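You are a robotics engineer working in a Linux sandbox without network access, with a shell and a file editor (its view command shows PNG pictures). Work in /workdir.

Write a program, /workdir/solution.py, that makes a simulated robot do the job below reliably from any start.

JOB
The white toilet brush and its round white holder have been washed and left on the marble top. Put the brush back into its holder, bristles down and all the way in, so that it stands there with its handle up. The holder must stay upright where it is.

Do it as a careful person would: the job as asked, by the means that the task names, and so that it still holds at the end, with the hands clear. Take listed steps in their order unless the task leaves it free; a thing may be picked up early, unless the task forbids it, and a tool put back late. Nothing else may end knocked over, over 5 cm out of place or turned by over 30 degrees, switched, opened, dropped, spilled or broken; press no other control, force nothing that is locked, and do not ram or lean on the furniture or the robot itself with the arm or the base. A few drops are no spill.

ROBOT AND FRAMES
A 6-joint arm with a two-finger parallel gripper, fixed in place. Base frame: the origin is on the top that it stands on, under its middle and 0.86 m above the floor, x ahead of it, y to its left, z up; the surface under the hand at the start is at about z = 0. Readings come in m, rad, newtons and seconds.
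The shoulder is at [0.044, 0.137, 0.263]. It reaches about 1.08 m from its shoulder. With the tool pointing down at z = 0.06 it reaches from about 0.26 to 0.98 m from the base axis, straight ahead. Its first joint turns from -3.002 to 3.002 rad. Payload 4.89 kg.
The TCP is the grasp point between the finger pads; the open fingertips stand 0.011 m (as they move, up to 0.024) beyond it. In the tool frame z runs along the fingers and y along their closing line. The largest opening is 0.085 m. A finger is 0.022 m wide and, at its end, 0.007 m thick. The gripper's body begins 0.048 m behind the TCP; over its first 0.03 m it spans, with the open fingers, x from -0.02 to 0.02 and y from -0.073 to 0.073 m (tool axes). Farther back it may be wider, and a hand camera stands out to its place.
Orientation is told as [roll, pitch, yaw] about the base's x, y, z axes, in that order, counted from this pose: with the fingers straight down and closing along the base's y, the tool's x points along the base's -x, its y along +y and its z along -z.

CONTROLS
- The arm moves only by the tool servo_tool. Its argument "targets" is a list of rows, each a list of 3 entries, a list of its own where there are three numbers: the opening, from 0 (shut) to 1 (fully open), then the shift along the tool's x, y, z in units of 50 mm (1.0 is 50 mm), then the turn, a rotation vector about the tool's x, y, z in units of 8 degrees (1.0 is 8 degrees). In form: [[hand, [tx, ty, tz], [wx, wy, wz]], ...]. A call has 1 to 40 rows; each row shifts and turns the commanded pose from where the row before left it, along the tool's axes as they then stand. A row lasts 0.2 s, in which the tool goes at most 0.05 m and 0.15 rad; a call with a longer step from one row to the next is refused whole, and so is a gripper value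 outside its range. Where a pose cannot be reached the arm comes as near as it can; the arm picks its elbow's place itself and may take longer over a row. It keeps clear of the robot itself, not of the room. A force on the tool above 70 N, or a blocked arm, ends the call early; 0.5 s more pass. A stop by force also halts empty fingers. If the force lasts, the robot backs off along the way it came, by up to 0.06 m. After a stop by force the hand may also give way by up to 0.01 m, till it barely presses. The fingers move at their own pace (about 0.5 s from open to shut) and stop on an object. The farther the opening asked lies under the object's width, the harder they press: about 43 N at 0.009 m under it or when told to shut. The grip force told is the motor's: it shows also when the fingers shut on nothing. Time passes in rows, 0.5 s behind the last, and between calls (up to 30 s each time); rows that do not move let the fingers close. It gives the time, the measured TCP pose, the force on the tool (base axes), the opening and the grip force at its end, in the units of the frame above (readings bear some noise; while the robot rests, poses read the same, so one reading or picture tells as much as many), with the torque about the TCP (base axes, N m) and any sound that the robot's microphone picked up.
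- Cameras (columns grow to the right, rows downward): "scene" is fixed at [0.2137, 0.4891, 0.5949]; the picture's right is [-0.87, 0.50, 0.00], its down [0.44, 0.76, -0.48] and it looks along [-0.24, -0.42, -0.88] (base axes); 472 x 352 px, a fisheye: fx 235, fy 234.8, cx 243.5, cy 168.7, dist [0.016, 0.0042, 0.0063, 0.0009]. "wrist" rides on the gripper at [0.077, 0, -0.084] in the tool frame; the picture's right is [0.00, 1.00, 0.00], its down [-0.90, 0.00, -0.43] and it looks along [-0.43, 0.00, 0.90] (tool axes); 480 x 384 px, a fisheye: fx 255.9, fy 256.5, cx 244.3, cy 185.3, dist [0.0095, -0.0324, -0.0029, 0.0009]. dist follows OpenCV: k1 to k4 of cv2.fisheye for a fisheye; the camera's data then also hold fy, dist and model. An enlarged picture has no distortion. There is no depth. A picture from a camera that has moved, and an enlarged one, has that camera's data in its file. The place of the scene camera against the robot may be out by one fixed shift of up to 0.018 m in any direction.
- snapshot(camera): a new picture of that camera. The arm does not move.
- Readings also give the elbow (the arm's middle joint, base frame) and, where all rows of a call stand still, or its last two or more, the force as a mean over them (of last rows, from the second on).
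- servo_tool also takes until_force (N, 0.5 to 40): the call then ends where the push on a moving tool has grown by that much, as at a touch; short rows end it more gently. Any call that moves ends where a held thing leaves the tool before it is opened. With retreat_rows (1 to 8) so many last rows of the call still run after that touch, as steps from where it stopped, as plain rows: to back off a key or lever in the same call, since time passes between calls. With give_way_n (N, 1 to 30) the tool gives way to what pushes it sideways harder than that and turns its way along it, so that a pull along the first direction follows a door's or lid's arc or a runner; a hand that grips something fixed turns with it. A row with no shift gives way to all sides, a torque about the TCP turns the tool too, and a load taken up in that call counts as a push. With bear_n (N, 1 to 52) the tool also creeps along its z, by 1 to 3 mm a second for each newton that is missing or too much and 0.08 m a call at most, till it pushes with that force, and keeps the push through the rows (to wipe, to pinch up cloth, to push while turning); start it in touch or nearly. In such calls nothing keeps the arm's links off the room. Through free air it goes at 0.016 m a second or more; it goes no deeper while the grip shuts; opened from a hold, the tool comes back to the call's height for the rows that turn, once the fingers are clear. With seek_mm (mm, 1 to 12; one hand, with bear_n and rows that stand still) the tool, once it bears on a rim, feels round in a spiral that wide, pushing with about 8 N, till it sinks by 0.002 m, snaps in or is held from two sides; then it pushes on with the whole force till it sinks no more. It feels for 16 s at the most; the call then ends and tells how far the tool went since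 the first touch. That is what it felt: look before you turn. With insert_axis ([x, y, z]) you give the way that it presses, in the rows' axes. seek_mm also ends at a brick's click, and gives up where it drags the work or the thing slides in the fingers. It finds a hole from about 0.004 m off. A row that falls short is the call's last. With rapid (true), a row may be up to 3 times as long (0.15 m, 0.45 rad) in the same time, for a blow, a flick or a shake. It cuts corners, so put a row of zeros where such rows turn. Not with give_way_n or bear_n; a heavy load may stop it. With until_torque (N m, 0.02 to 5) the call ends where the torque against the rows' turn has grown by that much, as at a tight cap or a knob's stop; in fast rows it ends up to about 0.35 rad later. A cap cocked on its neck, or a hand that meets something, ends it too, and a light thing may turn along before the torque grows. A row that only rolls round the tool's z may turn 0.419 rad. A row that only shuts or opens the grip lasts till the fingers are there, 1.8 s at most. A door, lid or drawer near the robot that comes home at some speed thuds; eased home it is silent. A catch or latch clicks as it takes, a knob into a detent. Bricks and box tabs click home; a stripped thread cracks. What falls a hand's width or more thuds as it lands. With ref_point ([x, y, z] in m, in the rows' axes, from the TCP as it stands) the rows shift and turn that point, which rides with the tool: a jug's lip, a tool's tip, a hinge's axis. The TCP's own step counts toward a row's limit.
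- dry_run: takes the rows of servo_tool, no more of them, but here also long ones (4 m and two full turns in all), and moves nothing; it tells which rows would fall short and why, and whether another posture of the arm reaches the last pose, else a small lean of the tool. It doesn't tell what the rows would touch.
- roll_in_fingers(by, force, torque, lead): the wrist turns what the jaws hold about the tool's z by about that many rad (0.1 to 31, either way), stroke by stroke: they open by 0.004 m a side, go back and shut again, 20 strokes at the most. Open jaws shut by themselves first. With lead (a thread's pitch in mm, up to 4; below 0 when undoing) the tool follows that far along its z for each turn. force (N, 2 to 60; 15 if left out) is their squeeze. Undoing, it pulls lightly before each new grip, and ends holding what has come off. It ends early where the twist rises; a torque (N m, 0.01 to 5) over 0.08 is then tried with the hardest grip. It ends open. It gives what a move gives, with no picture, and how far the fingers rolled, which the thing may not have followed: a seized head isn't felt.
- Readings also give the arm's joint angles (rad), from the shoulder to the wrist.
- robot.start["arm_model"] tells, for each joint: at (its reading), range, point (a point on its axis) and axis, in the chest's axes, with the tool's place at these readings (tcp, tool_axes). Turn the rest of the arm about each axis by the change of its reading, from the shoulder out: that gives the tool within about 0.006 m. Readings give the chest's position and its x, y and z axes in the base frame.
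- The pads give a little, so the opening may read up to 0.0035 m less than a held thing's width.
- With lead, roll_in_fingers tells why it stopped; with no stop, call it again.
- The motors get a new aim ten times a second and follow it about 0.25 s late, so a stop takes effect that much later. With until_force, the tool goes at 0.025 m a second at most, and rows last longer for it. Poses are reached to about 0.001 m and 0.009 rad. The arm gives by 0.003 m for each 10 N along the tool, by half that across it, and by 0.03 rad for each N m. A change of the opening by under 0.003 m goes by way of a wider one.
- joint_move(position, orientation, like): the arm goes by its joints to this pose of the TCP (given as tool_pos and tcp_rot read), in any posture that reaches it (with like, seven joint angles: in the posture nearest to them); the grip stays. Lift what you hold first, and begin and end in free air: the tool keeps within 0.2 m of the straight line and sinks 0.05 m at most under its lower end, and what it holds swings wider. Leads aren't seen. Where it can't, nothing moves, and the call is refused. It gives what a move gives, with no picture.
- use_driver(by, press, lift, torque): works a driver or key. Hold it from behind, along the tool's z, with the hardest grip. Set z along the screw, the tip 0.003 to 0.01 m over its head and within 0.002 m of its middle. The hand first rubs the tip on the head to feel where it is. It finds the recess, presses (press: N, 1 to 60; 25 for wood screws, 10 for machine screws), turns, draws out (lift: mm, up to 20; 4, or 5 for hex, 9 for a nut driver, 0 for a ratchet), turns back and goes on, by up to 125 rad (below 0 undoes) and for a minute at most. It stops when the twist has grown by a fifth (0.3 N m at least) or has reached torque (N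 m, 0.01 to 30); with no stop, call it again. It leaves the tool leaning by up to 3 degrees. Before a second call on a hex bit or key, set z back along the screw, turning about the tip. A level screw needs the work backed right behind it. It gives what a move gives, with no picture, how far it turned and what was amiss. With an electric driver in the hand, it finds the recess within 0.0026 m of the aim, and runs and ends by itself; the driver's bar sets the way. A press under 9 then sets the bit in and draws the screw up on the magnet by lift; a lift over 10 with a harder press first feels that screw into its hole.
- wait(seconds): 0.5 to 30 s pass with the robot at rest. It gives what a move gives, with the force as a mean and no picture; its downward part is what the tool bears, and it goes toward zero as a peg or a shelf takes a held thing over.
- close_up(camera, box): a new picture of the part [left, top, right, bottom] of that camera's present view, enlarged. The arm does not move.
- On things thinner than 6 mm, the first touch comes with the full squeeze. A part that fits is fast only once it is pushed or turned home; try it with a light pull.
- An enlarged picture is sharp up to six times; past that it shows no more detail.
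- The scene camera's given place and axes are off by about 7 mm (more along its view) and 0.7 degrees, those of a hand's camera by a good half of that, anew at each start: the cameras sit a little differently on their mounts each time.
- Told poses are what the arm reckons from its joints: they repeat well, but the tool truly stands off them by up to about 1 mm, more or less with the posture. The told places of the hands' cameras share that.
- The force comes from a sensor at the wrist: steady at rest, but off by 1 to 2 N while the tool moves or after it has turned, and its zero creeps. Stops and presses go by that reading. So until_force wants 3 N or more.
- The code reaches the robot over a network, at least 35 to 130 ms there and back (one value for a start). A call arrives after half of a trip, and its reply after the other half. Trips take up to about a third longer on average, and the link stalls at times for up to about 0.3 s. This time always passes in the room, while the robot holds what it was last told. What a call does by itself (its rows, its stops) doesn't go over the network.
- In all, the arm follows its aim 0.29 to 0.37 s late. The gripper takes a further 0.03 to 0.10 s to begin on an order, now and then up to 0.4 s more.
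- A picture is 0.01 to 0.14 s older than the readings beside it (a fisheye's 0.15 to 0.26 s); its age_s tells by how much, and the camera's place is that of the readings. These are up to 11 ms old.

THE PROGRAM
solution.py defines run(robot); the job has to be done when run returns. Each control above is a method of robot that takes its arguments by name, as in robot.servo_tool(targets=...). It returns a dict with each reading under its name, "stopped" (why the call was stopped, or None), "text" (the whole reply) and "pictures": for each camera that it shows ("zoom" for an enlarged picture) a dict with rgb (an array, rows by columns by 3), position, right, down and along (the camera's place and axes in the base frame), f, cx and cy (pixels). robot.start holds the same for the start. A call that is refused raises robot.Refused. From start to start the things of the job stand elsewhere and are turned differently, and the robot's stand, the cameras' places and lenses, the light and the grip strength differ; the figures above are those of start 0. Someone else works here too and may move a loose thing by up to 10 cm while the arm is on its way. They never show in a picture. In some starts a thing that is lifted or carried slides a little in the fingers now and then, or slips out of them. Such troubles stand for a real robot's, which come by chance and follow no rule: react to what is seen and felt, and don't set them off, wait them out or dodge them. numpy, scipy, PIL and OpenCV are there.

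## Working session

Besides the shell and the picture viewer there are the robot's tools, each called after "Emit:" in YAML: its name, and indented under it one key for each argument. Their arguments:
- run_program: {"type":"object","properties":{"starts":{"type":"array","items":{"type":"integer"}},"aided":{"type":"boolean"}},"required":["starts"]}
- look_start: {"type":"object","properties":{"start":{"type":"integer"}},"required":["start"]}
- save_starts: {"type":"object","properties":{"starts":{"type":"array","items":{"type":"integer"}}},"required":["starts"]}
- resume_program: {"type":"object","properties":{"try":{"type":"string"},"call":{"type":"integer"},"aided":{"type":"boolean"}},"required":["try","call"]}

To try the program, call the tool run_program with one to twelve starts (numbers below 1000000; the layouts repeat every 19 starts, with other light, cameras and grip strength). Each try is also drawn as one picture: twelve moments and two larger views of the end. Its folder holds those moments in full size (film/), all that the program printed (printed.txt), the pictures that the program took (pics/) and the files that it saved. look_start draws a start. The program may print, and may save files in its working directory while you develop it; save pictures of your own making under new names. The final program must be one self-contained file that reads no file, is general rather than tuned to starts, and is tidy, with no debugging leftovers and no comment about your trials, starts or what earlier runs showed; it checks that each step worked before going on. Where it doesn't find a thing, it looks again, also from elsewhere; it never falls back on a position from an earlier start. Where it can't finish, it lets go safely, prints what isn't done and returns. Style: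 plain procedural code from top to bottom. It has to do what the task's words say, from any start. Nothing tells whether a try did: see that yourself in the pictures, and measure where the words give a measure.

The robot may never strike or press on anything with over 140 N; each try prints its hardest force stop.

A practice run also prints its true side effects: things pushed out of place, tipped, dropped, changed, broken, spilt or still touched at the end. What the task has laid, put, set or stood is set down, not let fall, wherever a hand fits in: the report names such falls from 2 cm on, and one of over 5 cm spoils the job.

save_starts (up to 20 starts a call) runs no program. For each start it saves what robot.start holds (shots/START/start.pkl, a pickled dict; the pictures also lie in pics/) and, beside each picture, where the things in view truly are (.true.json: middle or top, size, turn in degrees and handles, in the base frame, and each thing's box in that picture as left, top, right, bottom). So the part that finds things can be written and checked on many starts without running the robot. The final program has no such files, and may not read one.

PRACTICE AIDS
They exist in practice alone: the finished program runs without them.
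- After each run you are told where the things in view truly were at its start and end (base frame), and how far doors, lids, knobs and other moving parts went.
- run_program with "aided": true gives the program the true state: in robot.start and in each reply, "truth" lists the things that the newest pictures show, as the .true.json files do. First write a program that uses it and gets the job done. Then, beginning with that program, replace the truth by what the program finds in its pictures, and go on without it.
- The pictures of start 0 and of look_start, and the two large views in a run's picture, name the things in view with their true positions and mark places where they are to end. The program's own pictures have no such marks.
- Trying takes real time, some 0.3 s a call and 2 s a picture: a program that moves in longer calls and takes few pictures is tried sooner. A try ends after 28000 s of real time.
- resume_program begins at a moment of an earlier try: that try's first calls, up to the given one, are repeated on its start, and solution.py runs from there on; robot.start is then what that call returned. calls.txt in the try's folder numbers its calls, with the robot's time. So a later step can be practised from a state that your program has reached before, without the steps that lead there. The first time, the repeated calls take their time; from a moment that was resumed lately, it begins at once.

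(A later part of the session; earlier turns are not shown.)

View /workdir/pics/m_scene0.png

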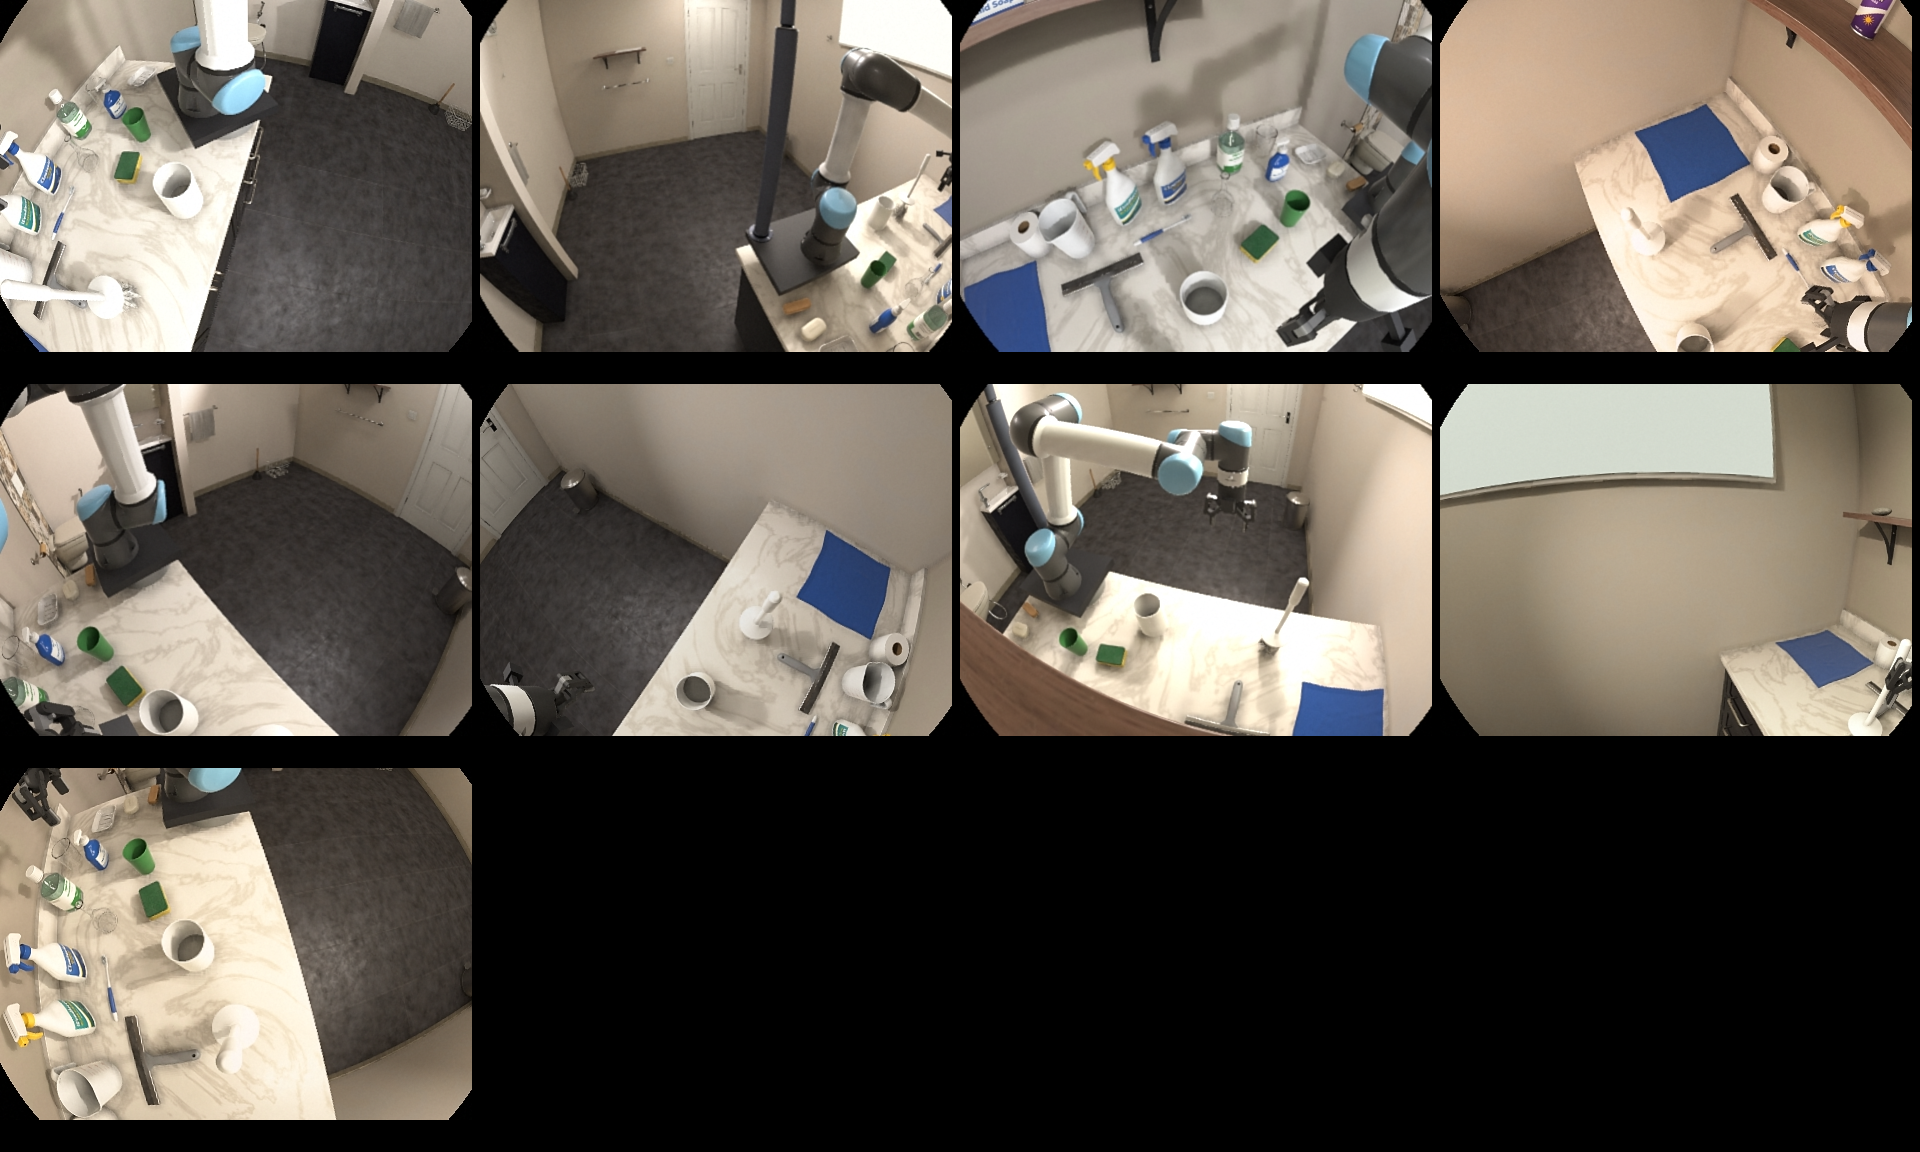

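View /workdir/pics/m_wrist0.png

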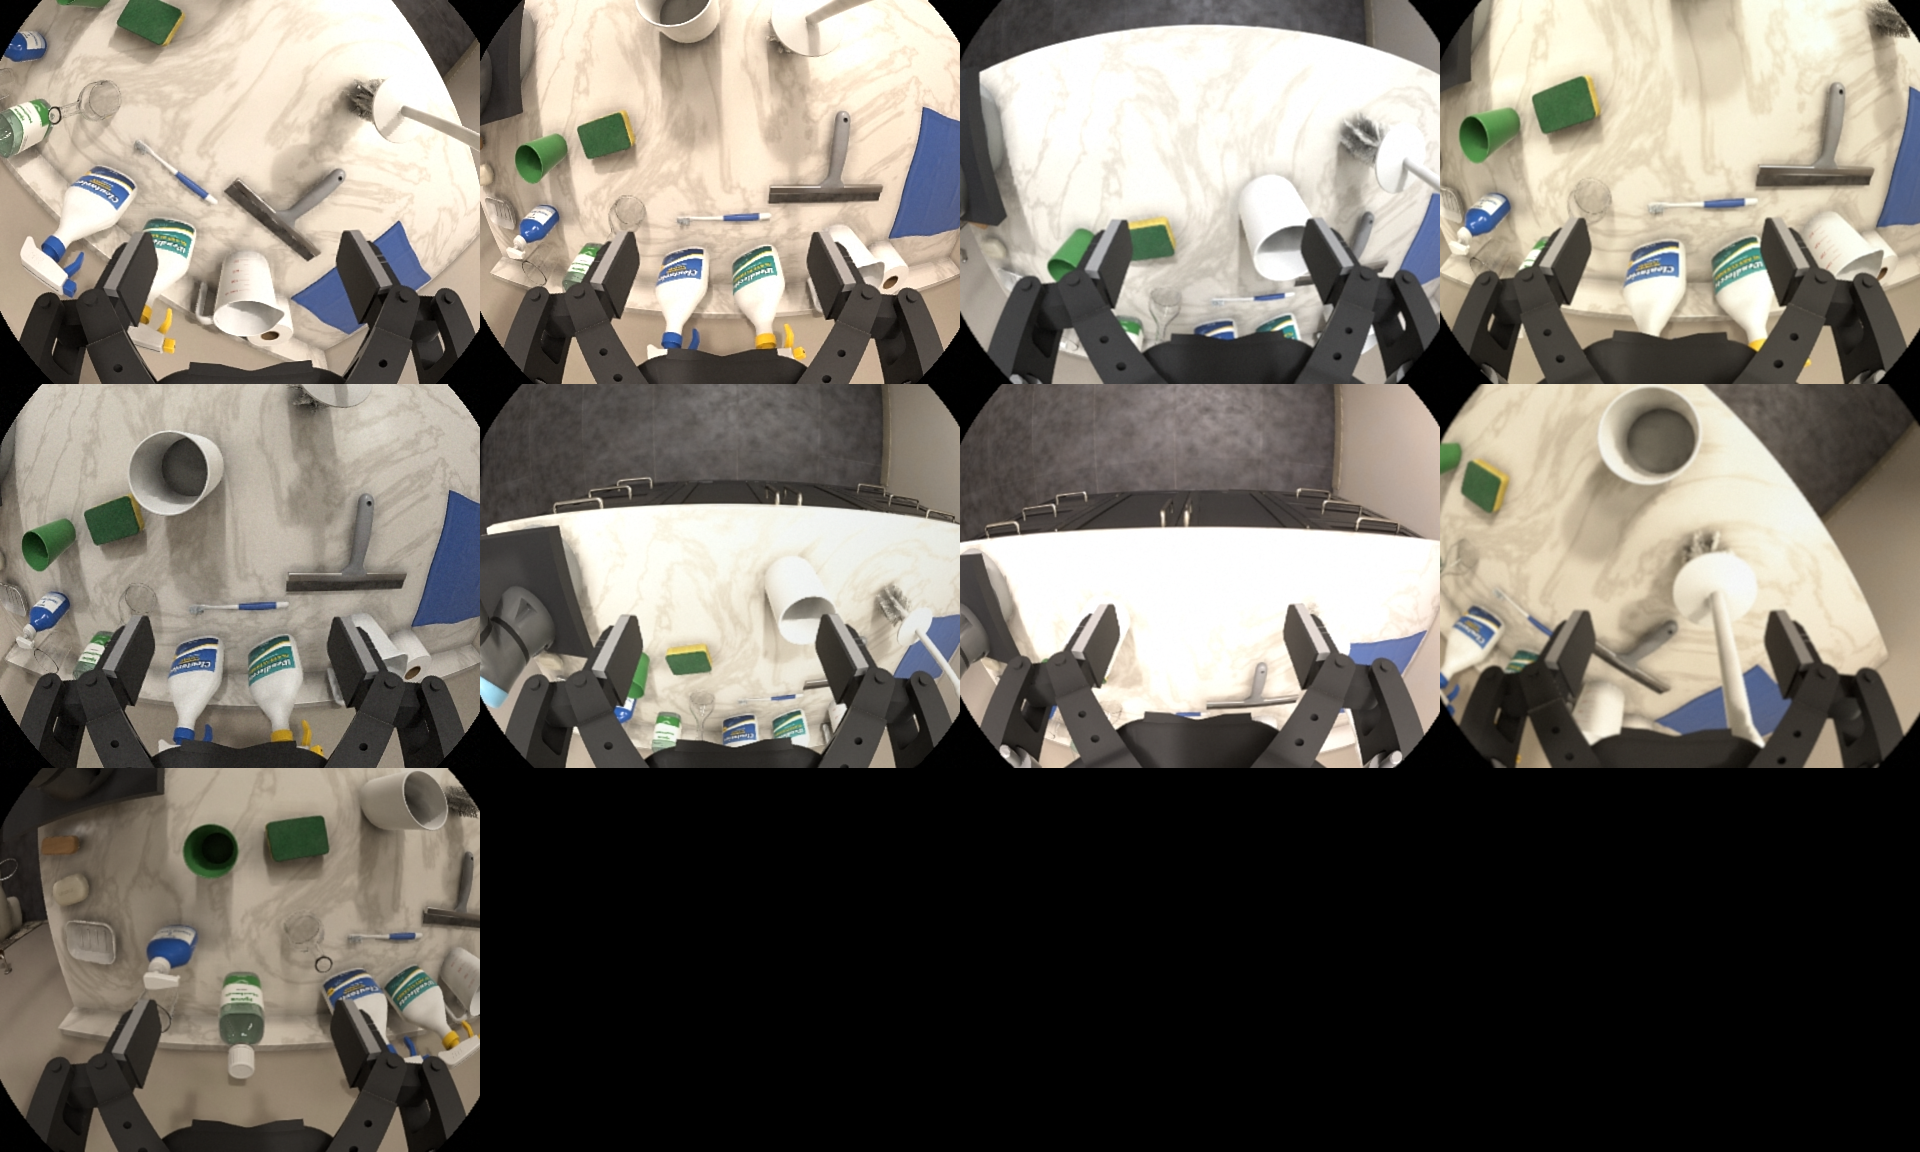

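View /workdir/pics/m_scene1.png

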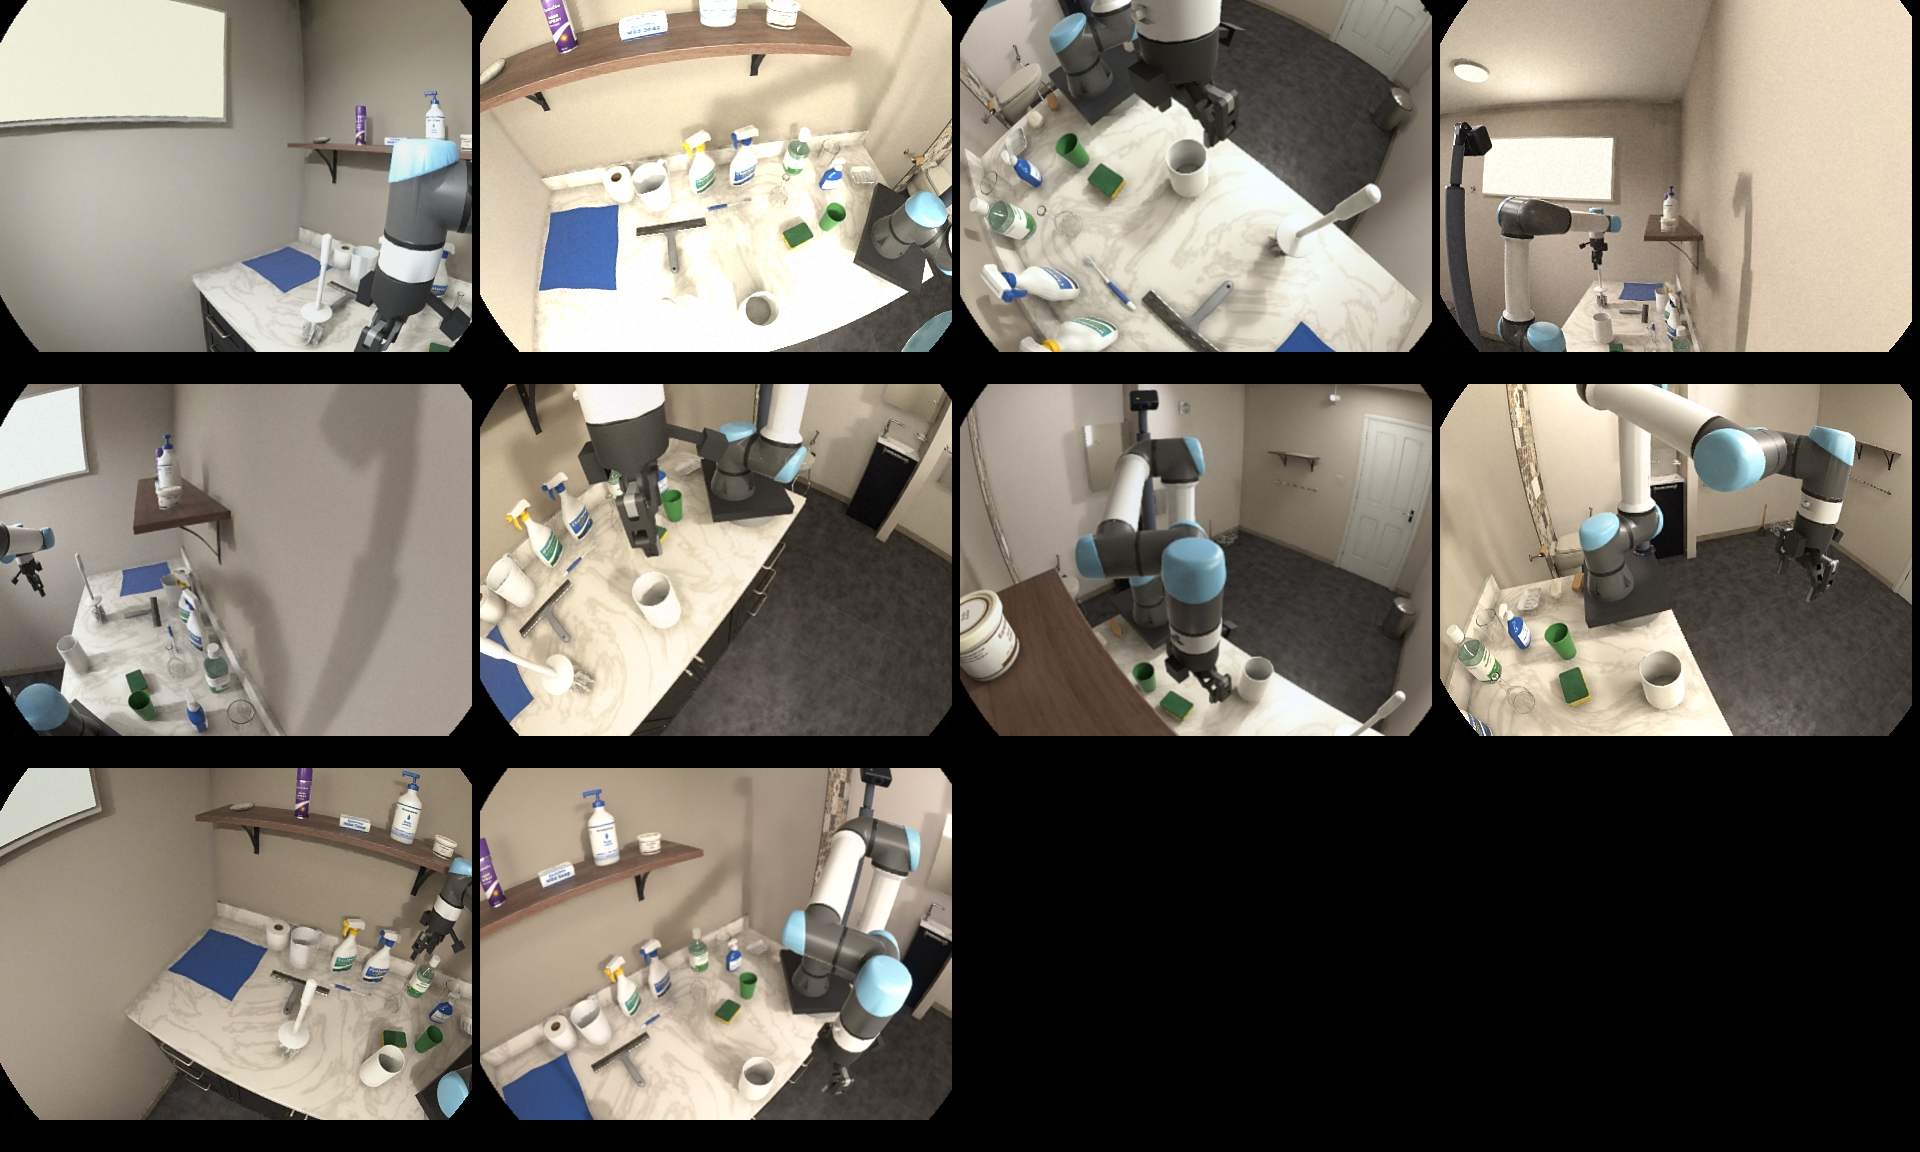

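View /workdir/pics/m_wrist1.png

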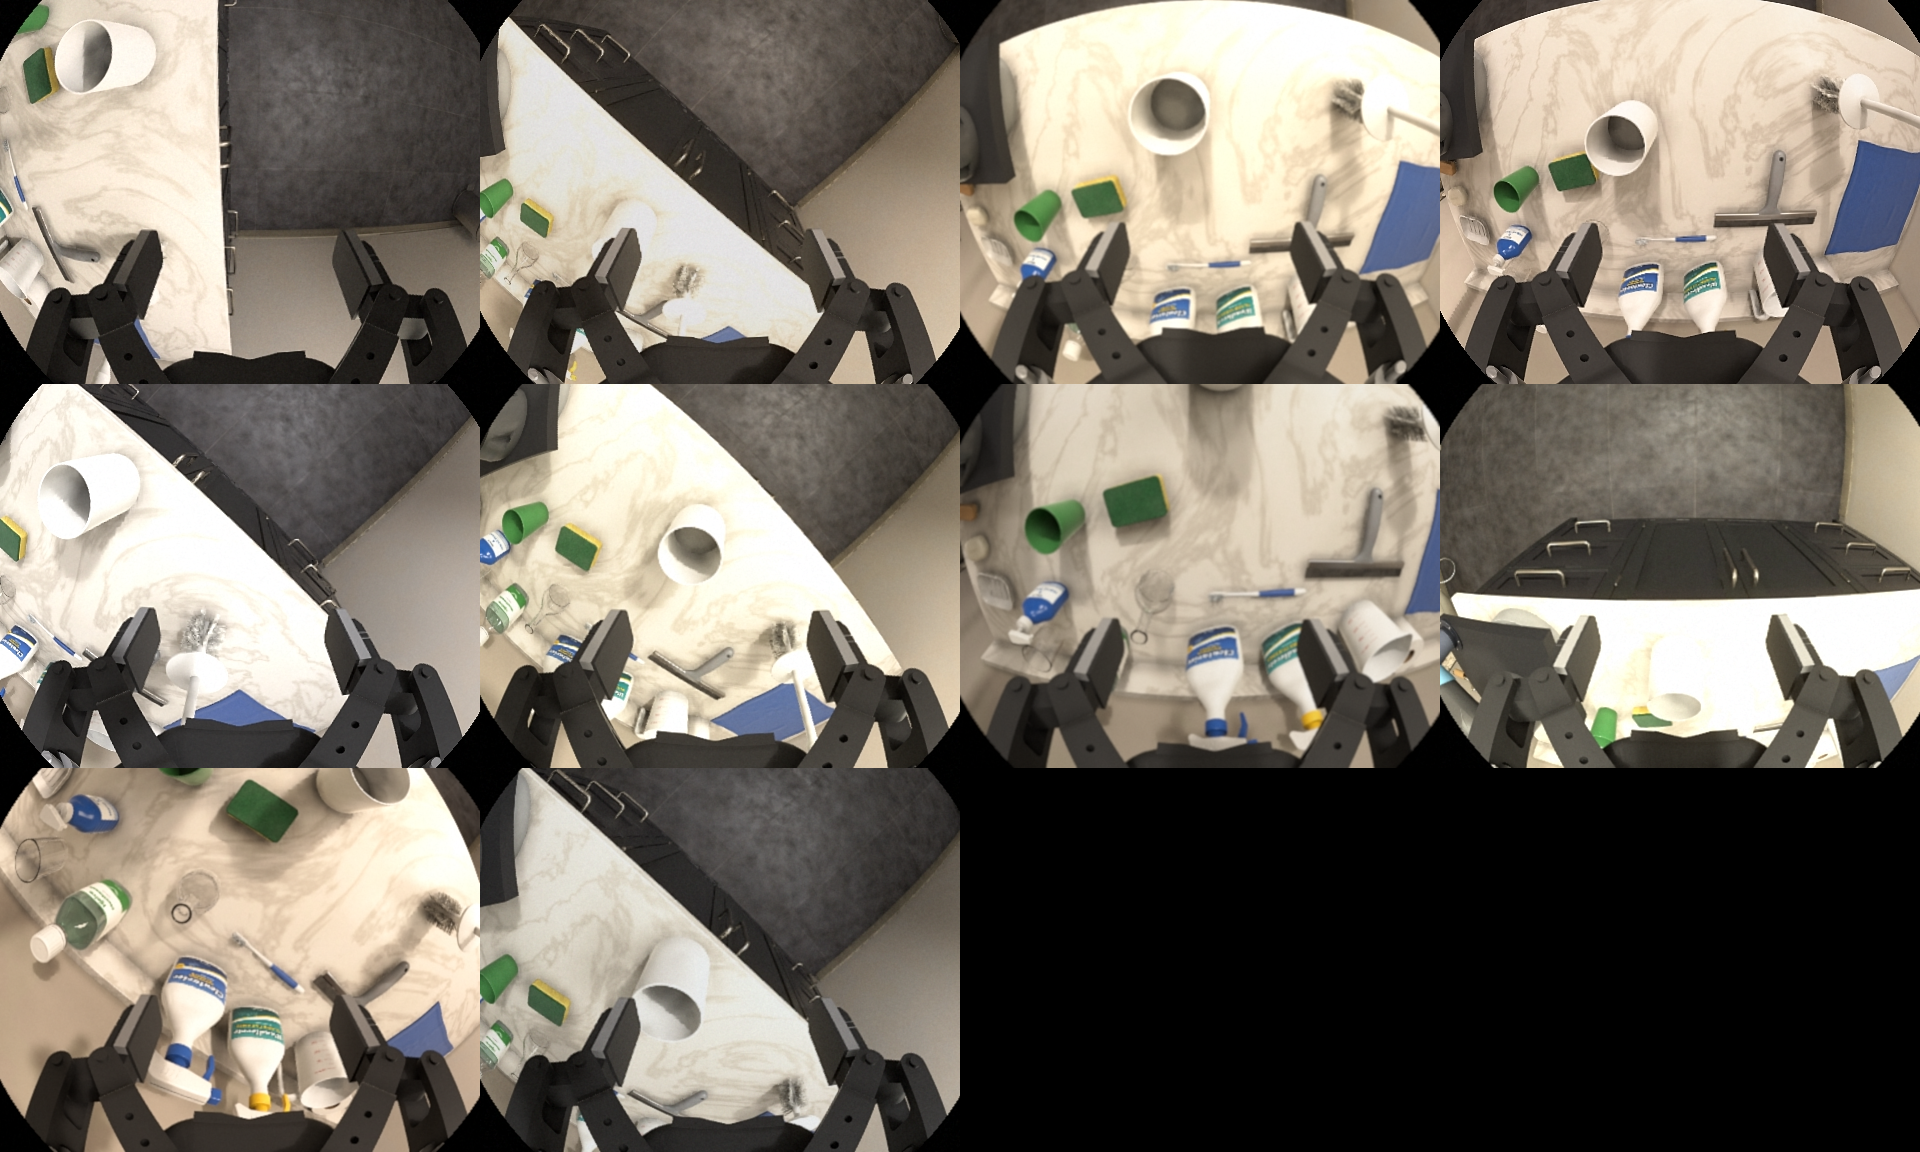

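```bash
cd /workdir; cat > geo.py <<'E'
import pickle, json, numpy as np
def things(s):
    T={}
    for cam in ['scene','wrist']:
        for o in json.load(open(f'shots/{s}/pics/000_{cam}.true.json'))['things']:
            if 'centre' in o: T.setdefault(o['name'],o)
    return T
ref=things(1)
allt={}
for s in range(19):
    T=things(s)
    names=[n for n in T if n in ref and 'toilet brush' not in n and n in ('glass spray','toothbrush','bathroom spray','squeegee','bud vase','sponge','measuring jug')]
    A=np.array([T[n]['centre'][:2] for n in names]);B=np.array([ref[n]['centre'][:2] for n in names])
    a=A-A.mean(0);b=B-B.mean(0)
    th=np.arctan2((a[:,0]*b[:,1]-a[:,1]*b[:,0]).sum(),(a*b).sum())
    R=np.array([[np.cos(th),-np.sin(th)],[np.sin(th),np.cos(th)]]);t=B.mean(0)-R@A.mean(0)
    d=pickle.load(open(f'shots/{s}/start.pkl','rb'))
    f=lambda p:np.round(R@np.array(p[:2])+t,3)
    print(s,len(names),round(np.degrees(th)),'j1',f([0.06,0]),'res',np.abs(A@R.T+t-B).max().round(3),'brush',f(T['toilet brush']['centre']),'holder',f(T['toilet brush holder']['centre']),'tool',f(d['tool_pos']),d['tool_pos'][2],d['tcp_rot'], 'f',d['pictures']['wrist']['f'])
    for n,o in T.items(): allt.setdefault(n,(f(o['centre']),o['centre'][2],o.get('size'),o.get('foot_top_z')))
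for n,v in allt.items(): print(n,v)
E
python geo.py; python -c "
import cv2,scipy,numpy;print(cv2.__version__,scipy.__version__,numpy.__version__)"
```

```text
0 6 45 j1 [0.042 0.042] res 0.001 brush [0.065 0.621] holder [0.01  0.327] tool [0.239 0.506] 0.3434 [0.0, 0.0, 0.002] f 255.9
1 6 0 j1 [0.06 0.  ] res 0.0 brush [0.053 0.59 ] holder [0.022 0.433] tool [0.203 0.49 ] 0.3462 [0.0, 0.0, 0.0] f 255.9
2 2 0 j1 [ 0.06 -0.1 ] res 0.0 brush [0.028 0.63 ] holder [0.154 0.489] tool [0.023 0.391] 0.2805 [0.0, 0.0, -0.002] f 255.9
3 6 0 j1 [0.06 0.  ] res 0.0 brush [0.032 0.804] holder [-0.001  0.484] tool [0.254 0.45 ] 0.2903 [0.0, 0.0, 0.0] f 255.9
4 6 0 j1 [ 0.06 -0.1 ] res 0.0 brush [0.021 0.596] holder [0.144 0.418] tool [0.204 0.498] 0.3204 [0.0, 0.0, -0.002] f 255.9
4.12.0 1.16.1 2.3.5/workdir/geo.py:14: RuntimeWarning: Mean of empty slice.
  a=A-A.mean(0);b=B-B.mean(0)
numpy/_core/_methods.py:144: RuntimeWarning: invalid value encountered in scalar divide
  ret = ret.dtype.type(ret / rcount)
Traceback (most recent call last):
  File "/workdir/geo.py", line 15, in <module>
    th=np.arctan2((a[:,0]*b[:,1]-a[:,1]*b[:,0]).sum(),(a*b).sum())
                   ~^^^^^
IndexError: too many indices for array: array is 1-dimensional, but 2 were indexed
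```

```bash
cd /workdir; sed -i "s/^ref=things(1)/ref=things(1); ref.update({k:v for k,v in things(3).items() if k not in ref})/; s/    A=np.array(\[T/    if len(names)<2: print(s,list(T)); continue\n    A=np.array([T/" geo.py; python geo.py
```

```text
0 7 45 j1 [0.042 0.042] res 0.001 brush [0.065 0.621] holder [0.01  0.327] tool [0.239 0.506] 0.3434 [0.0, 0.0, 0.002] f 255.9
1 6 0 j1 [0.06 0.  ] res 0.0 brush [0.053 0.59 ] holder [0.022 0.433] tool [0.203 0.49 ] 0.3462 [0.0, 0.0, 0.0] f 255.9
2 2 0 j1 [ 0.06 -0.1 ] res 0.0 brush [0.028 0.63 ] holder [0.154 0.489] tool [0.023 0.391] 0.2805 [0.0, 0.0, -0.002] f 255.9
3 7 0 j1 [0.06 0.  ] res 0.0 brush [0.032 0.804] holder [-0.001  0.484] tool [0.254 0.45 ] 0.2903 [0.0, 0.0, 0.0] f 255.9
4 7 0 j1 [ 0.06 -0.1 ] res 0.0 brush [0.021 0.596] holder [0.144 0.418] tool [0.204 0.498] 0.3204 [0.0, 0.0, -0.002] f 255.9
5 ['toilet brush', 'toilet brush holder']
6 ['toilet brush', 'toilet brush holder']
7 2 45 j1 [ 0.043 -0.008] res 0.0 brush [0.049 0.64 ] holder [-0.019  0.48 ] tool [0.027 0.567] 0.2805 [0.0, 0.0, 0.002] f 255.9
8 3 0 j1 [ 0.06 -0.05] res 0.0 brush [0.07  0.639] holder [0.134 0.447] tool [0.301 0.195] 0.357 [0.0, 0.002, 0.0] f 255.9
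9 ['toilet brush', 'toilet brush holder']
10 ['toilet brush', 'toilet brush holder']
11 2 0 j1 [0.06 0.  ] res 0.0 brush [0.027 0.731] holder [0.053 0.441] tool [0.081 0.486] 0.3295 [0.0, 0.002, -0.002] f 255.9
12 ['toilet brush', 'toilet brush holder', 'body butter jar', 'sponge']
13 ['toilet brush', 'toilet brush holder']
14 ['toilet brush', 'toilet brush holder']
15 6 0 j1 [ 0.06 -0.05] res 0.0 brush [0.036 0.749] holder [-0.006  0.411] tool [0.229 0.393] 0.3308 [0.0, 0.0, 0.0] f 255.9
16 ['toilet brush', 'toilet brush holder']
17 5 45 j1 [0.042 0.042] res 0.001 brush [0.053 0.641] holder [0.078 0.335] tool [0.324 0.346] 0.3415 [0.0, 0.0, 0.0] f 255.9
18 ['toilet brush', 'toilet brush holder']
toilet brush (array([0.065, 0.621]), 0.19, [0.093, 0.093, 0.38], [0.0, 0.381])
glass spray trigger (array([0.479, 0.59 ]), 0.225, None, None)
bathroom spray trigger (array([0.487, 0.445]), 0.225, None, None)
glass spray (array([0.5  , 0.561]), 0.135, [0.111, 0.058, 0.27], [0.0, 0.27])
toothbrush (array([0.395, 0.49 ]), 0.008, [0.19, 0.015, 0.017], [0.0, 0.017])
bathroom spray (array([0.5  , 0.409]), 0.135, [0.111, 0.058, 0.27], [0.0, 0.27])
squeegee (array([0.27, 0.7 ]), 0.012, [0.25, 0.18, 0.025], [0.0, 0.025])
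bud vase (array([0.38, 0.3 ]), 0.075, [0.069, 0.069, 0.15], [0.0, 0.15])
sponge (array([0.22, 0.28]), 0.016, None, None)
toilet brush holder (array([0.01 , 0.327]), 0.068, [0.1, 0.1, 0.135], [0.0, 0.135])
measuring jug (array([0.48, 0.73]), 0.073, [0.173, 0.12, 0.145], [0.0, 0.145])
lid (array([0.51, 0.19]), 0.202, [0.038, 0.038, 0.03], [0.187, 0.217])
plastic cup (array([0.24, 0.15]), 0.05, [0.074, 0.072, 0.1], [0.0, 0.1])
soap dispenser pump (array([0.4 , 0.08]), 0.158, None, None)
mouthwash bottle (array([0.51, 0.19]), 0.107, [0.076, 0.076, 0.213], [0.0, 0.213])
soap dispenser (array([0.4 , 0.07]), 0.069, [0.078, 0.05, 0.137], [0.0, 0.137])
tooth glass (array([0.525, 0.02 ]), 0.046, [0.08, 0.078, 0.092], [0.0, 0.092])
body butter jar (array([0.47, 0.37]), 0.625, [0.064, 0.064, 0.049], [0.6, 0.649])
body lotion pump bottle (array([0.49, 0.5 ]), 0.689, [0.072, 0.072, 0.177], [0.6, 0.777])
```

```bash
cd /workdir; cat > motion.py <<'E'
import numpy as np, pickle
from scipy.spatial.transform import Rotation as Rot
DOWN = np.diag([-1.0, 1.0, -1.0])
S = {}
def pose():
    r = S['r']
    return np.array(r['tool_pos'], float), Rot.from_euler('xyz', r['tcp_rot']).as_matrix() @ DOWN
def aim(yaw, lean):
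    return Rot.from_euler('yz', [-lean, yaw]).as_matrix() @ DOWN
def rows_to(p, R, hand, step=0.04, turn=0.13):
    p0, R0 = pose()
    w = Rot.from_matrix(R0.T @ R).as_rotvec()
    n = int(max(1, np.ceil(np.linalg.norm(p - p0) / step), np.ceil(np.linalg.norm(w) / turn)))
    rows = []
    for i in range(n):
        Ri = R0 @ Rot.from_rotvec(w * i / n).as_matrix()
        rows.append([hand, (Ri.T @ (p - p0) / n / 0.05).tolist(), (w / n / np.radians(8)).tolist()])
    return rows
def move(robot, p, R=None, hand=1.0, step=0.04, turn=0.13, **kw):
    p = np.array(p, float)
    if R is None: R = pose()[1]
    rows = rows_to(p, R, hand, step, turn)
    for i in range(0, len(rows), 40):
        S['r'] = r = robot.servo_tool(targets=rows[i:i + 40], **kw)
        if r['stopped']: break
    q, Q = pose()
    print('move', p.round(3), 'err', (q - p).round(4), Rot.from_matrix(Q.T @ R).magnitude().round(4), r['stopped'], r['clock'], r['ft_force'], r['moment'], r['grip_width'], r['grip_force'], r['joint angles'], list(r['pictures']))
    return r
def truth(r, name):
    t = r['truth']
    for o in (t['things'] if isinstance(t, dict) else t):
        if o['name'] == name and 'centre' in o: return o
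E
cat motion.py > solution.py; cat >> solution.py <<'E'
def run(robot):
    S['r'] = robot.start
    print(type(robot.start['truth']))
    b = np.array(truth(robot.start, 'toilet brush')['centre']); h = np.array(truth(robot.start, 'toilet brush holder')['centre'])
    p, R = pose()
    r = move(robot, [p[0], p[1], 0.47]); print(r['text'])
    az = np.arctan2(b[1], b[0] - 0.06); u = np.array([np.cos(az), np.sin(az), 0])
    b0 = b * [1, 1, 0]
    move(robot, b0 - 0.1 * u + [0, 0, 0.47], aim(az, 0))
    r=robot.snapshot(camera='wrist'); print(r['text'])
    move(robot, b0 - 0.12 * u + [0, 0, 0.36], aim(az, 0.6))
    robot.snapshot(camera='wrist')
    r=robot.close_up(camera='wrist', box=[150, 20, 330, 200]); print(r['text'], {k:v for k,v in r['pictures']['zoom'].items() if k!='rgb'})
    robot.close_up(camera='wrist', box=[150, 170, 330, 350])
    R = aim(az, 0.35)
    move(robot, b0 - 0.12 * u + [0, 0, 0.43], R)
    g = b0 + [0, 0, 0.348]
    move(robot, g - 0.07 * R[:, 2], R)
    robot.snapshot(camera='wrist')
    move(robot, g, R)
    robot.snapshot(camera='wrist')
    move(robot, g, R, hand=0)
    r=move(robot, g + [0, 0, 0.17], R, hand=0); print(r['text'])
    robot.snapshot(camera='wrist')
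    az = np.arctan2(h[1], h[0] - 0.06); R = aim(az, 0.35)
    g = h * [1, 1, 0] + [0, 0, 0.348]
    move(robot, g + [0, 0, 0.17], R, hand=0)
    robot.snapshot(camera='wrist')
    move(robot, g + [0, 0, 0.03], R, hand=0, until_force=4)
    robot.snapshot(camera='wrist')
    r=move(robot, g + [0, 0, -0.01], R, hand=0, until_force=4); print(r['text'])
    move(robot, pose()[0], R, hand=1)
    move(robot, pose()[0] - 0.08 * R[:, 2], R, hand=1)
    robot.snapshot(camera='wrist')
E
```

```text
(no output)
```

Emit:
run_program:
  starts: [3]
  aided: true

```text
start 3: the program crashed; ended at 2 s after 1 calls; force stops 0; side effects: none; picture: runs/003_start3/film.png
truly, at the start (base frame, m): toilet brush middle [0.032, 0.804, 0.19], turned 44.0 degrees; toilet brush top [-0.001, 0.484, 0.006], turned -74.0 degrees; bathroom spray trigger middle [0.488, 0.444, 0.225], turned to -0.0 degrees (shut 0.0, open 20.0); glass spray trigger middle [0.479, 0.59, 0.225], turned to -0.0 degrees (shut 0.0, open 20.0); bathroom spray middle [0.5, 0.41, 0.135], turned -70.0 degrees; bud vase middle [0.38, 0.3, 0.075], turned -90.0 degrees; toothbrush middle [0.395, 0.49, 0.008], turned -87.0 degrees; sponge middle [0.22, 0.28, 0.016]; glass spray middle [0.5, 0.56, 0.135], turned -55.0 degrees; toilet brush holder middle [-0.001, 0.484, 0.068], turned -74.0 degrees; lid middle [0.51, 0.19, 0.202], turned -90.0 degrees; squeegee middle [0.27, 0.7, 0.012], turned -90.0 degrees; plastic cup middle [0.24, 0.15, 0.05], turned -90.0 degrees; soap dispenser pump middle [0.4, 0.08, 0.158], slid to -0.0 (shut 0.0, open 0.013); mouthwash bottle middle [0.51, 0.19, 0.107], turned -90.0 degrees; measuring jug middle [0.48, 0.73, 0.073], turned -30.0 degrees
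truly, at the end (base frame, m): toilet brush middle [0.032, 0.804, 0.19], turned 44.0 degrees; toilet brush top [-0.001, 0.484, 0.006], turned -74.0 degrees; soap box middle [0.48, 0.65, 0.617], turned -85.0 degrees; bathroom spray trigger middle [0.488, 0.444, 0.225], turned to -0.0 degrees (shut 0.0, open 20.0); glass spray trigger middle [0.479, 0.59, 0.225], turned to -0.0 degrees (shut 0.0, open 20.0)
truly, parts that move: bathroom spray trigger turns from 0 (shut) to 20 (open) degrees: -0 at the start, -0 to -0 on the way, -0 at the end; glass spray trigger turns from 0 (shut) to 20 (open) degrees: -0 at the start, -0 to -0 on the way, -0 at the end; soap dispenser pump slides from 0 (shut) to 13 (open) mm: -0 at the start, -0 to -0 on the way, -0 at the end
<class 'list'>
Traceback (most recent call last):
  File "solution.py", line 38, in run
    r = move(robot, [p[0], p[1], 0.47]); print(r['text'])
  File "solution.py", line 27, in move
    print('move', p.round(3), 'err', (q - p).round(4), Rot.from_matrix(Q.T @ R).magnitude().round(4), r['stopped'], r['clock'], r['ft_force'], r['moment'], r['grip_width'], r['grip_force'], r['joint angles'], list(r['pictures']))
                                                       ^^^^^^^^^^^^^^^^^^^^^^^^^^^^^^^^^^^^^^^^^^
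AttributeError: 'float' object has no attribute 'round'
```

```bash
cd /workdir; sed -i 's/Rot.from_matrix(Q.T @ R).magnitude().round(4)/round(Rot.from_matrix(Q.T @ R).magnitude(),4)/' motion.py solution.py
```

```text
(no output)
```

Emit:
run_program:
  starts: [3]
  aided: true

```text
start 3: the program ran to its end; ended at 28 s after 23 calls; force stops 0; side effects: none; picture: runs/004_start3/film.png
truly, at the start (base frame, m): toilet brush middle [0.032, 0.804, 0.19], turned 44.0 degrees; toilet brush top [-0.001, 0.484, 0.006], turned -74.0 degrees; bathroom spray trigger middle [0.488, 0.444, 0.225], turned to -0.0 degrees (shut 0.0, open 20.0); glass spray trigger middle [0.479, 0.59, 0.225], turned to -0.0 degrees (shut 0.0, open 20.0); bathroom spray middle [0.5, 0.41, 0.135], turned -70.0 degrees; bud vase middle [0.38, 0.3, 0.075], turned -90.0 degrees; toothbrush middle [0.395, 0.49, 0.008], turned -87.0 degrees; sponge middle [0.22, 0.28, 0.016]; glass spray middle [0.5, 0.56, 0.135], turned -55.0 degrees; toilet brush holder middle [-0.001, 0.484, 0.068], turned -74.0 degrees; lid middle [0.51, 0.19, 0.202], turned -90.0 degrees; squeegee middle [0.27, 0.7, 0.012], turned -90.0 degrees; plastic cup middle [0.24, 0.15, 0.05], turned -90.0 degrees; soap dispenser pump middle [0.4, 0.08, 0.158], slid to -0.0 (shut 0.0, open 0.013); mouthwash bottle middle [0.51, 0.19, 0.107], turned -90.0 degrees; measuring jug middle [0.48, 0.73, 0.073], turned -30.0 degrees
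truly, at the end (base frame, m): toilet brush middle [-0.001, 0.484, 0.198], turned 49.0 degrees; toilet brush holder middle [-0.001, 0.484, 0.068], turned -74.0 degrees
truly, parts that move: bathroom spray trigger turns from 0 (shut) to 20 (open) degrees: -0 at the start, -0 to -0 on the way, -0 at the end; glass spray trigger turns from 0 (shut) to 20 (open) degrees: -0 at the start, -0 to -0 on the way, -0 at the end; soap dispenser pump slides from 0 (shut) to 13 (open) mm: -0 at the start, -0 to -0 on the way, -0 at the end
 0.0007] 0.004 None 10.5 [-1.9, -2.0, 0.8] [0.24, -0.21, -0.17] 0.0851 0.0 [1.421, 0.574, 0.0, 1.196, 2.114, 1.511, -0.176] []
move [0.032 0.804 0.348] err [-0.0001 -0.0003 -0.0001] 0.0077 None 12.1 [-2.0, -2.5, 1.0] [0.32, -0.18, -0.17] 0.0235 30.6 [1.415, 0.571, 0.0, 1.204, 2.124, 1.499, -0.176] []
move [0.032 0.804 0.518] err [ 0.      0.0001 -0.0006] 0.002 None 13.8 [-1.9, -2.5, -1.0] [0.33, -0.2, -0.17] 0.0235 30.5 [1.419, 0.586, 0.0, 0.742, 1.669, 1.508, -0.176] []
clock: 13.8
tool_pos: [0.032, 0.8041, 0.5174]
tcp_rot: [0.0, -0.348, 1.606]
ft_force: [-1.9, -2.5, -1.0]
moment: [0.33, -0.2, -0.17]
grip_width: 0.0235
grip_force: 30.5
joint angles: [1.419, 0.586, 0.0, 0.742, 1.669, 1.508, -0.176]
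elbow: [0.089, 0.233, 0.6171]
joints allow a turn about the tool's z of: [3.142, -2.793]
chest position: [0.0, 0.0001, 0.2629]
chest axes: [[1.0, 0.0, 0.0], [0.0, 1.0, 0.0], [0.0, 0.0, 1.0]]
move [-0.001  0.484  0.518] err [-0.0011  0.001  -0.0003] 0.0079 None 16.4 [-2.4, -2.4, -0.4] [0.27, -0.24, -0.21] 0.0235 30.6 [1.363, -0.243, 0.0, 1.719, 1.81, 1.461, -0.305] []
move [-0.001  0.484  0.378] err [ 0.0001 -0.0005  0.0005] 0.0022 None 22.7 [0.0, -0.1, -1.7] [0.03, -0.02, 0.01] 0.0235 30.6 [1.358, -0.216, 0.0, 2.058, 2.173, 1.456, -0.319] []
move [-0.001  0.484  0.338] err [0.0002 0.0003 0.0177] 0.0028 stopped in row 2: the force on the tool changed by as much as was asked; the commanded pose now lies on the row's line, as far along as the tool got 24.7 [0.2, 0.0, 1.1] [0.02, -0.03, -0.02] 0.0235 30.6 [1.358, -0.195, 0.0, 2.103, 2.241, 1.454, -0.319] []
clock: 24.7
tool_pos: [-0.0008, 0.4843, 0.3557]
tcp_rot: [0.002, -0.352, 1.696]
ft_force: [0.2, 0.0, 1.1]
moment: [0.02, -0.03, -0.02]
grip_width: 0.0235
grip_force: 30.6
joint angles: [1.358, -0.195, 0.0, 2.103, 2.241, 1.454, -0.319]
elbow: [0.0361, -0.079, 0.6801]
joints allow a turn about the tool's z of: [3.316, -2.618]
chest position: [0.0, 0.0001, 0.2629]
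chest axes: [[1.0, 0.0, 0.0], [0.0, 1.0, 0.0], [0.0, 0.0, 1.0]]
stopped in row 2: the force on the tool changed by as much as was asked; the commanded pose now lies on the row's line, as far along as the tool got
move [-0.001  0.484  0.356] err [ 0.0004 -0.0005 -0.0002] 0.0031 None 26.3 [0.3, -0.1, 0.9] [-0.04, 0.02, 0.01] 0.0851 0.1 [1.36, -0.195, 0.0, 2.103, 2.239, 1.461, -0.319] []
move [0.003 0.457 0.431] err [-0.0005 -0.0005 -0.0001] 0.0031 None 27.6 [0.0, 0.3, 0.5] [-0.07, -0.01, -0.02] 0.0851 0.1 [1.335, -0.316, 0.0, 1.991, 2.005, 1.452, -0.342] []
```

```bash
cd /workdir; ls runs/004_start3 runs/004_start3/pics runs/004_start3/film; head -60 runs/004_start3/printed.txt | cut -c1-400 | grep -v chest; cat > mo.py <<'E'
import sys
from PIL import Image, ImageDraw
def mont(files,out,cols=4,w=480,h=384):
    W=Image.new('RGB',(w*cols,h*((len(files)+cols-1)//cols)))
    for i,f in enumerate(files):
        im=Image.open(f).convert('RGB') if isinstance(f,str) else Image.fromarray(f)
        s=min(w/im.width,h/im.height); im=im.resize((int(im.width*s),int(im.height*s)),Image.LANCZOS)
        if isinstance(f,str): ImageDraw.Draw(im).text((2,2),'/'.join(f.split('/')[-3::2]),fill=(255,0,255))
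        W.paste(im,((i%cols)*w,(i//cols)*h))
    W.save(out)
if __name__=='__main__':
    cols,w=int(sys.argv[1]),int(sys.argv[2])
    mont(sys.argv[3:],'pics/m.png',cols,w,int(w*0.8))
E
python mo.py 4 480 runs/004_start3/pics/*.png
```

```text
runs/004_start3:
calls.txt
film
film.png
pics
printed.txt
solution.py

runs/004_start3/film:
00_0s.png
01_0s.png
02_5s.png
03_5s.png
04_10s.png
05_10s.png
06_16s.png
07_16s.png
08_23s.png
09_23s.png
10_28s.png
11_28s.png

runs/004_start3/pics:
000_scene.json
000_scene.png
000_wrist.json
000_wrist.png
004_wrist.json
004_wrist.png
006_wrist.json
006_wrist.png
007_zoom.json
007_zoom.png
008_zoom.json
008_zoom.png
011_wrist.json
011_wrist.png
014_wrist.json
014_wrist.png
017_wrist.json
017_wrist.png
020_wrist.json
020_wrist.png
023_wrist.json
023_wrist.png
027_wrist.json
027_wrist.png
<class 'list'>
move [0.254 0.45  0.47 ] err [-0.0007  0.      0.0001] 0.001 None 1.7 [0.2, 0.1, -0.2] [-0.01, 0.04, -0.02] 0.0851 0.0 [0.888, -0.047, 0.0, 1.557, 1.51, 1.571, 0.888] []
clock: 1.7
tool_pos: [0.253, 0.4503, 0.4701]
tcp_rot: [0.001, 0.0, 0.0]
ft_force: [0.2, 0.1, -0.2]
moment: [-0.01, 0.04, -0.02]
grip_width: 0.0851
grip_force: 0.0
joint angles: [0.888, -0.047, 0.0, 1.557, 1.51, 1.571, 0.888]
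elbow: [0.0419, -0.0109, 0.688]
joints allow a turn about the tool's z of: [2.094, -3.84]
move [0.035 0.704 0.47 ] err [ 0.0001 -0.0001  0.0003] 0.0024 None 5.0 [-0.8, -2.8, 0.4] [0.39, -0.06, -0.06] 0.0851 0.0 [1.415, 0.51, 0.0, 0.859, 1.37, 1.573, -0.192] []
taken
move [0.036 0.684 0.36 ] err [0.0001 0.0001 0.0002] 0.0033 None 6.8 [-2.3, -2.0, 0.9] [0.18, -0.22, -0.27] 0.0851 0.0 [1.358, 0.229, 0.0, 1.796, 2.608, 1.431, -0.208] []
2.15 times; it has an f, cx and cy of its own {'position': array([0.0393, 0.5726, 0.3849]), 'right': array([-9.993e-01, -3.750e-02, -2.000e-04]), 'down': array([-0.019 ,  0.5031,  0.8641]), 'along': array([-0.0324,  0.8635, -0.5034]), 'f': 550.9, 'cx': 252.7, 'cy': 444.4, 'age_s': 0.194}
move [0.036 0.684 0.43 ] err [ 0.0004 -0.001  -0.0003] 0.0071 None 8.0 [-2.1, -2.4, -0.1] [0.31, -0.22, -0.2] 0.0851 0.1 [1.379, 0.243, 0.0, 1.464, 2.053, 1.489, -0.213] []
move [0.033 0.78  0.414] err [-0.0003  0.0008 -0.0006] 0.0049 None 9.3 [-1.6, -2.5, 1.1] [0.29, -0.18, -0.15] 0.0851 0.1 [1.414, 0.492, 0.0, 1.155, 1.99, 1.51, -0.182] []
move [0.032 0.804 0.348] err [ 0.     -0.0001  0.0007] 0.004 None 10.5 [-1.9, -2.0, 0.8] [0.24, -0.21, -0.17] 0.0851 0.0 [1.421, 0.574, 0.0, 1.196, 2.114, 1.511, -0.176] []
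move [0.032 0.804 0.348] err [-0.0001 -0.0003 -0.0001] 0.0077 None 12.1 [-2.0, -2.5, 1.0] [0.32, -0.18, -0.17] 0.0235 30.6 [1.415, 0.571, 0.0, 1.204, 2.124, 1.499, -0.176] []
move [0.032 0.804 0.518] err [ 0.      0.0001 -0.0006] 0.002 None 13.8 [-1.9, -2.5, -1.0] [0.33, -0.2, -0.17] 0.0235 30.5 [1.419, 0.586, 0.0, 0.742, 1.669, 1.508, -0.176] []
clock: 13.8
tool_pos: [0.032, 0.8041, 0.5174]
tcp_rot: [0.0, -0.348, 1.606]
ft_force: [-1.9, -2.5, -1.0]
moment: [0.33, -0.2, -0.17]
grip_width: 0.0235
grip_force: 30.5
joint angles: [1.419, 0.586, 0.0, 0.742, 1.669, 1.508, -0.176]
elbow: [0.089, 0.233, 0.6171]
joints allow a turn about the tool's z of: [3.142, -2.793]
move [-0.001  0.484  0.518] err [-0.0011  0.001  -0.0003] 0.0079 None 16.4 [-2.4, -2.4, -0.4] [0.27, -0.24, -0.21] 0.0235 30.6 [1.363, -0.243, 0.0, 1.719, 1.81, 1.461, -0.305] []
move [-0.001  0.484  0.378] err [ 0.0001 -0.0005  0.0005] 0.0022 None 22.7 [0.0, -0.1, -1.7] [0.03, -0.02, 0.01] 0.0235 30.6 [1.358, -0.216, 0.0, 2.058, 2.173, 1.456, -0.319] []
move [-0.001  0.484  0.338] err [0.0002 0.0003 0.0177] 0.0028 stopped in row 2: the force on the tool changed by as much as was asked; the commanded pose now lies on the row's line, as far along as the tool got 24.7 [0.2, 0.0, 1.1] [0.02, -0.03, -0.02] 0.0235 30.6 [1.358, -0.195, 0.0, 2.103, 2.241, 1.454, -0.319] []
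clock: 24.7
tool_pos: [-0.0008, 0.4843, 0.3557]
tcp_rot: [0.002, -0.352, 1.696]
ft_force: [0.2, 0.0, 1.1]
moment: [0.02, -0.03, -0.02]
grip_width: 0.0235
grip_force: 30.6
joint angles: [1.358, -0.195, 0.0, 2.103, 2.241, 1.454, -0.319]
elbow: [0.0361, -0.079, 0.6801]
joints allow a turn about the tool's z of: [3.316, -2.618]
stopped in row 2: the force on the tool changed by as much as was asked; the commanded pose now lies on the row's line, as far along as the tool got
move [-0.001  0.484  0.356] err [ 0.0004 -0.0005 -0.0002] 0.0031 None 26.3 [0.3, -0.1, 0.9] [-0.04, 0.02, 0.01] 0.0851 0.1 [1.36, -0.195, 0.0, 2.103, 2.239, 1.461, -0.319] []
move [0.003 0.457 0.431] err [-0.0005 -0.0005 -0.0001] 0.0031 None 27.6 [0.0, 0.3, 0.5] [-0.07, -0.01, -0.02] 0.0851 0.1 [1.335, -0.316, 0.0, 1.991, 2.005, 1.452, -0.342] []
```

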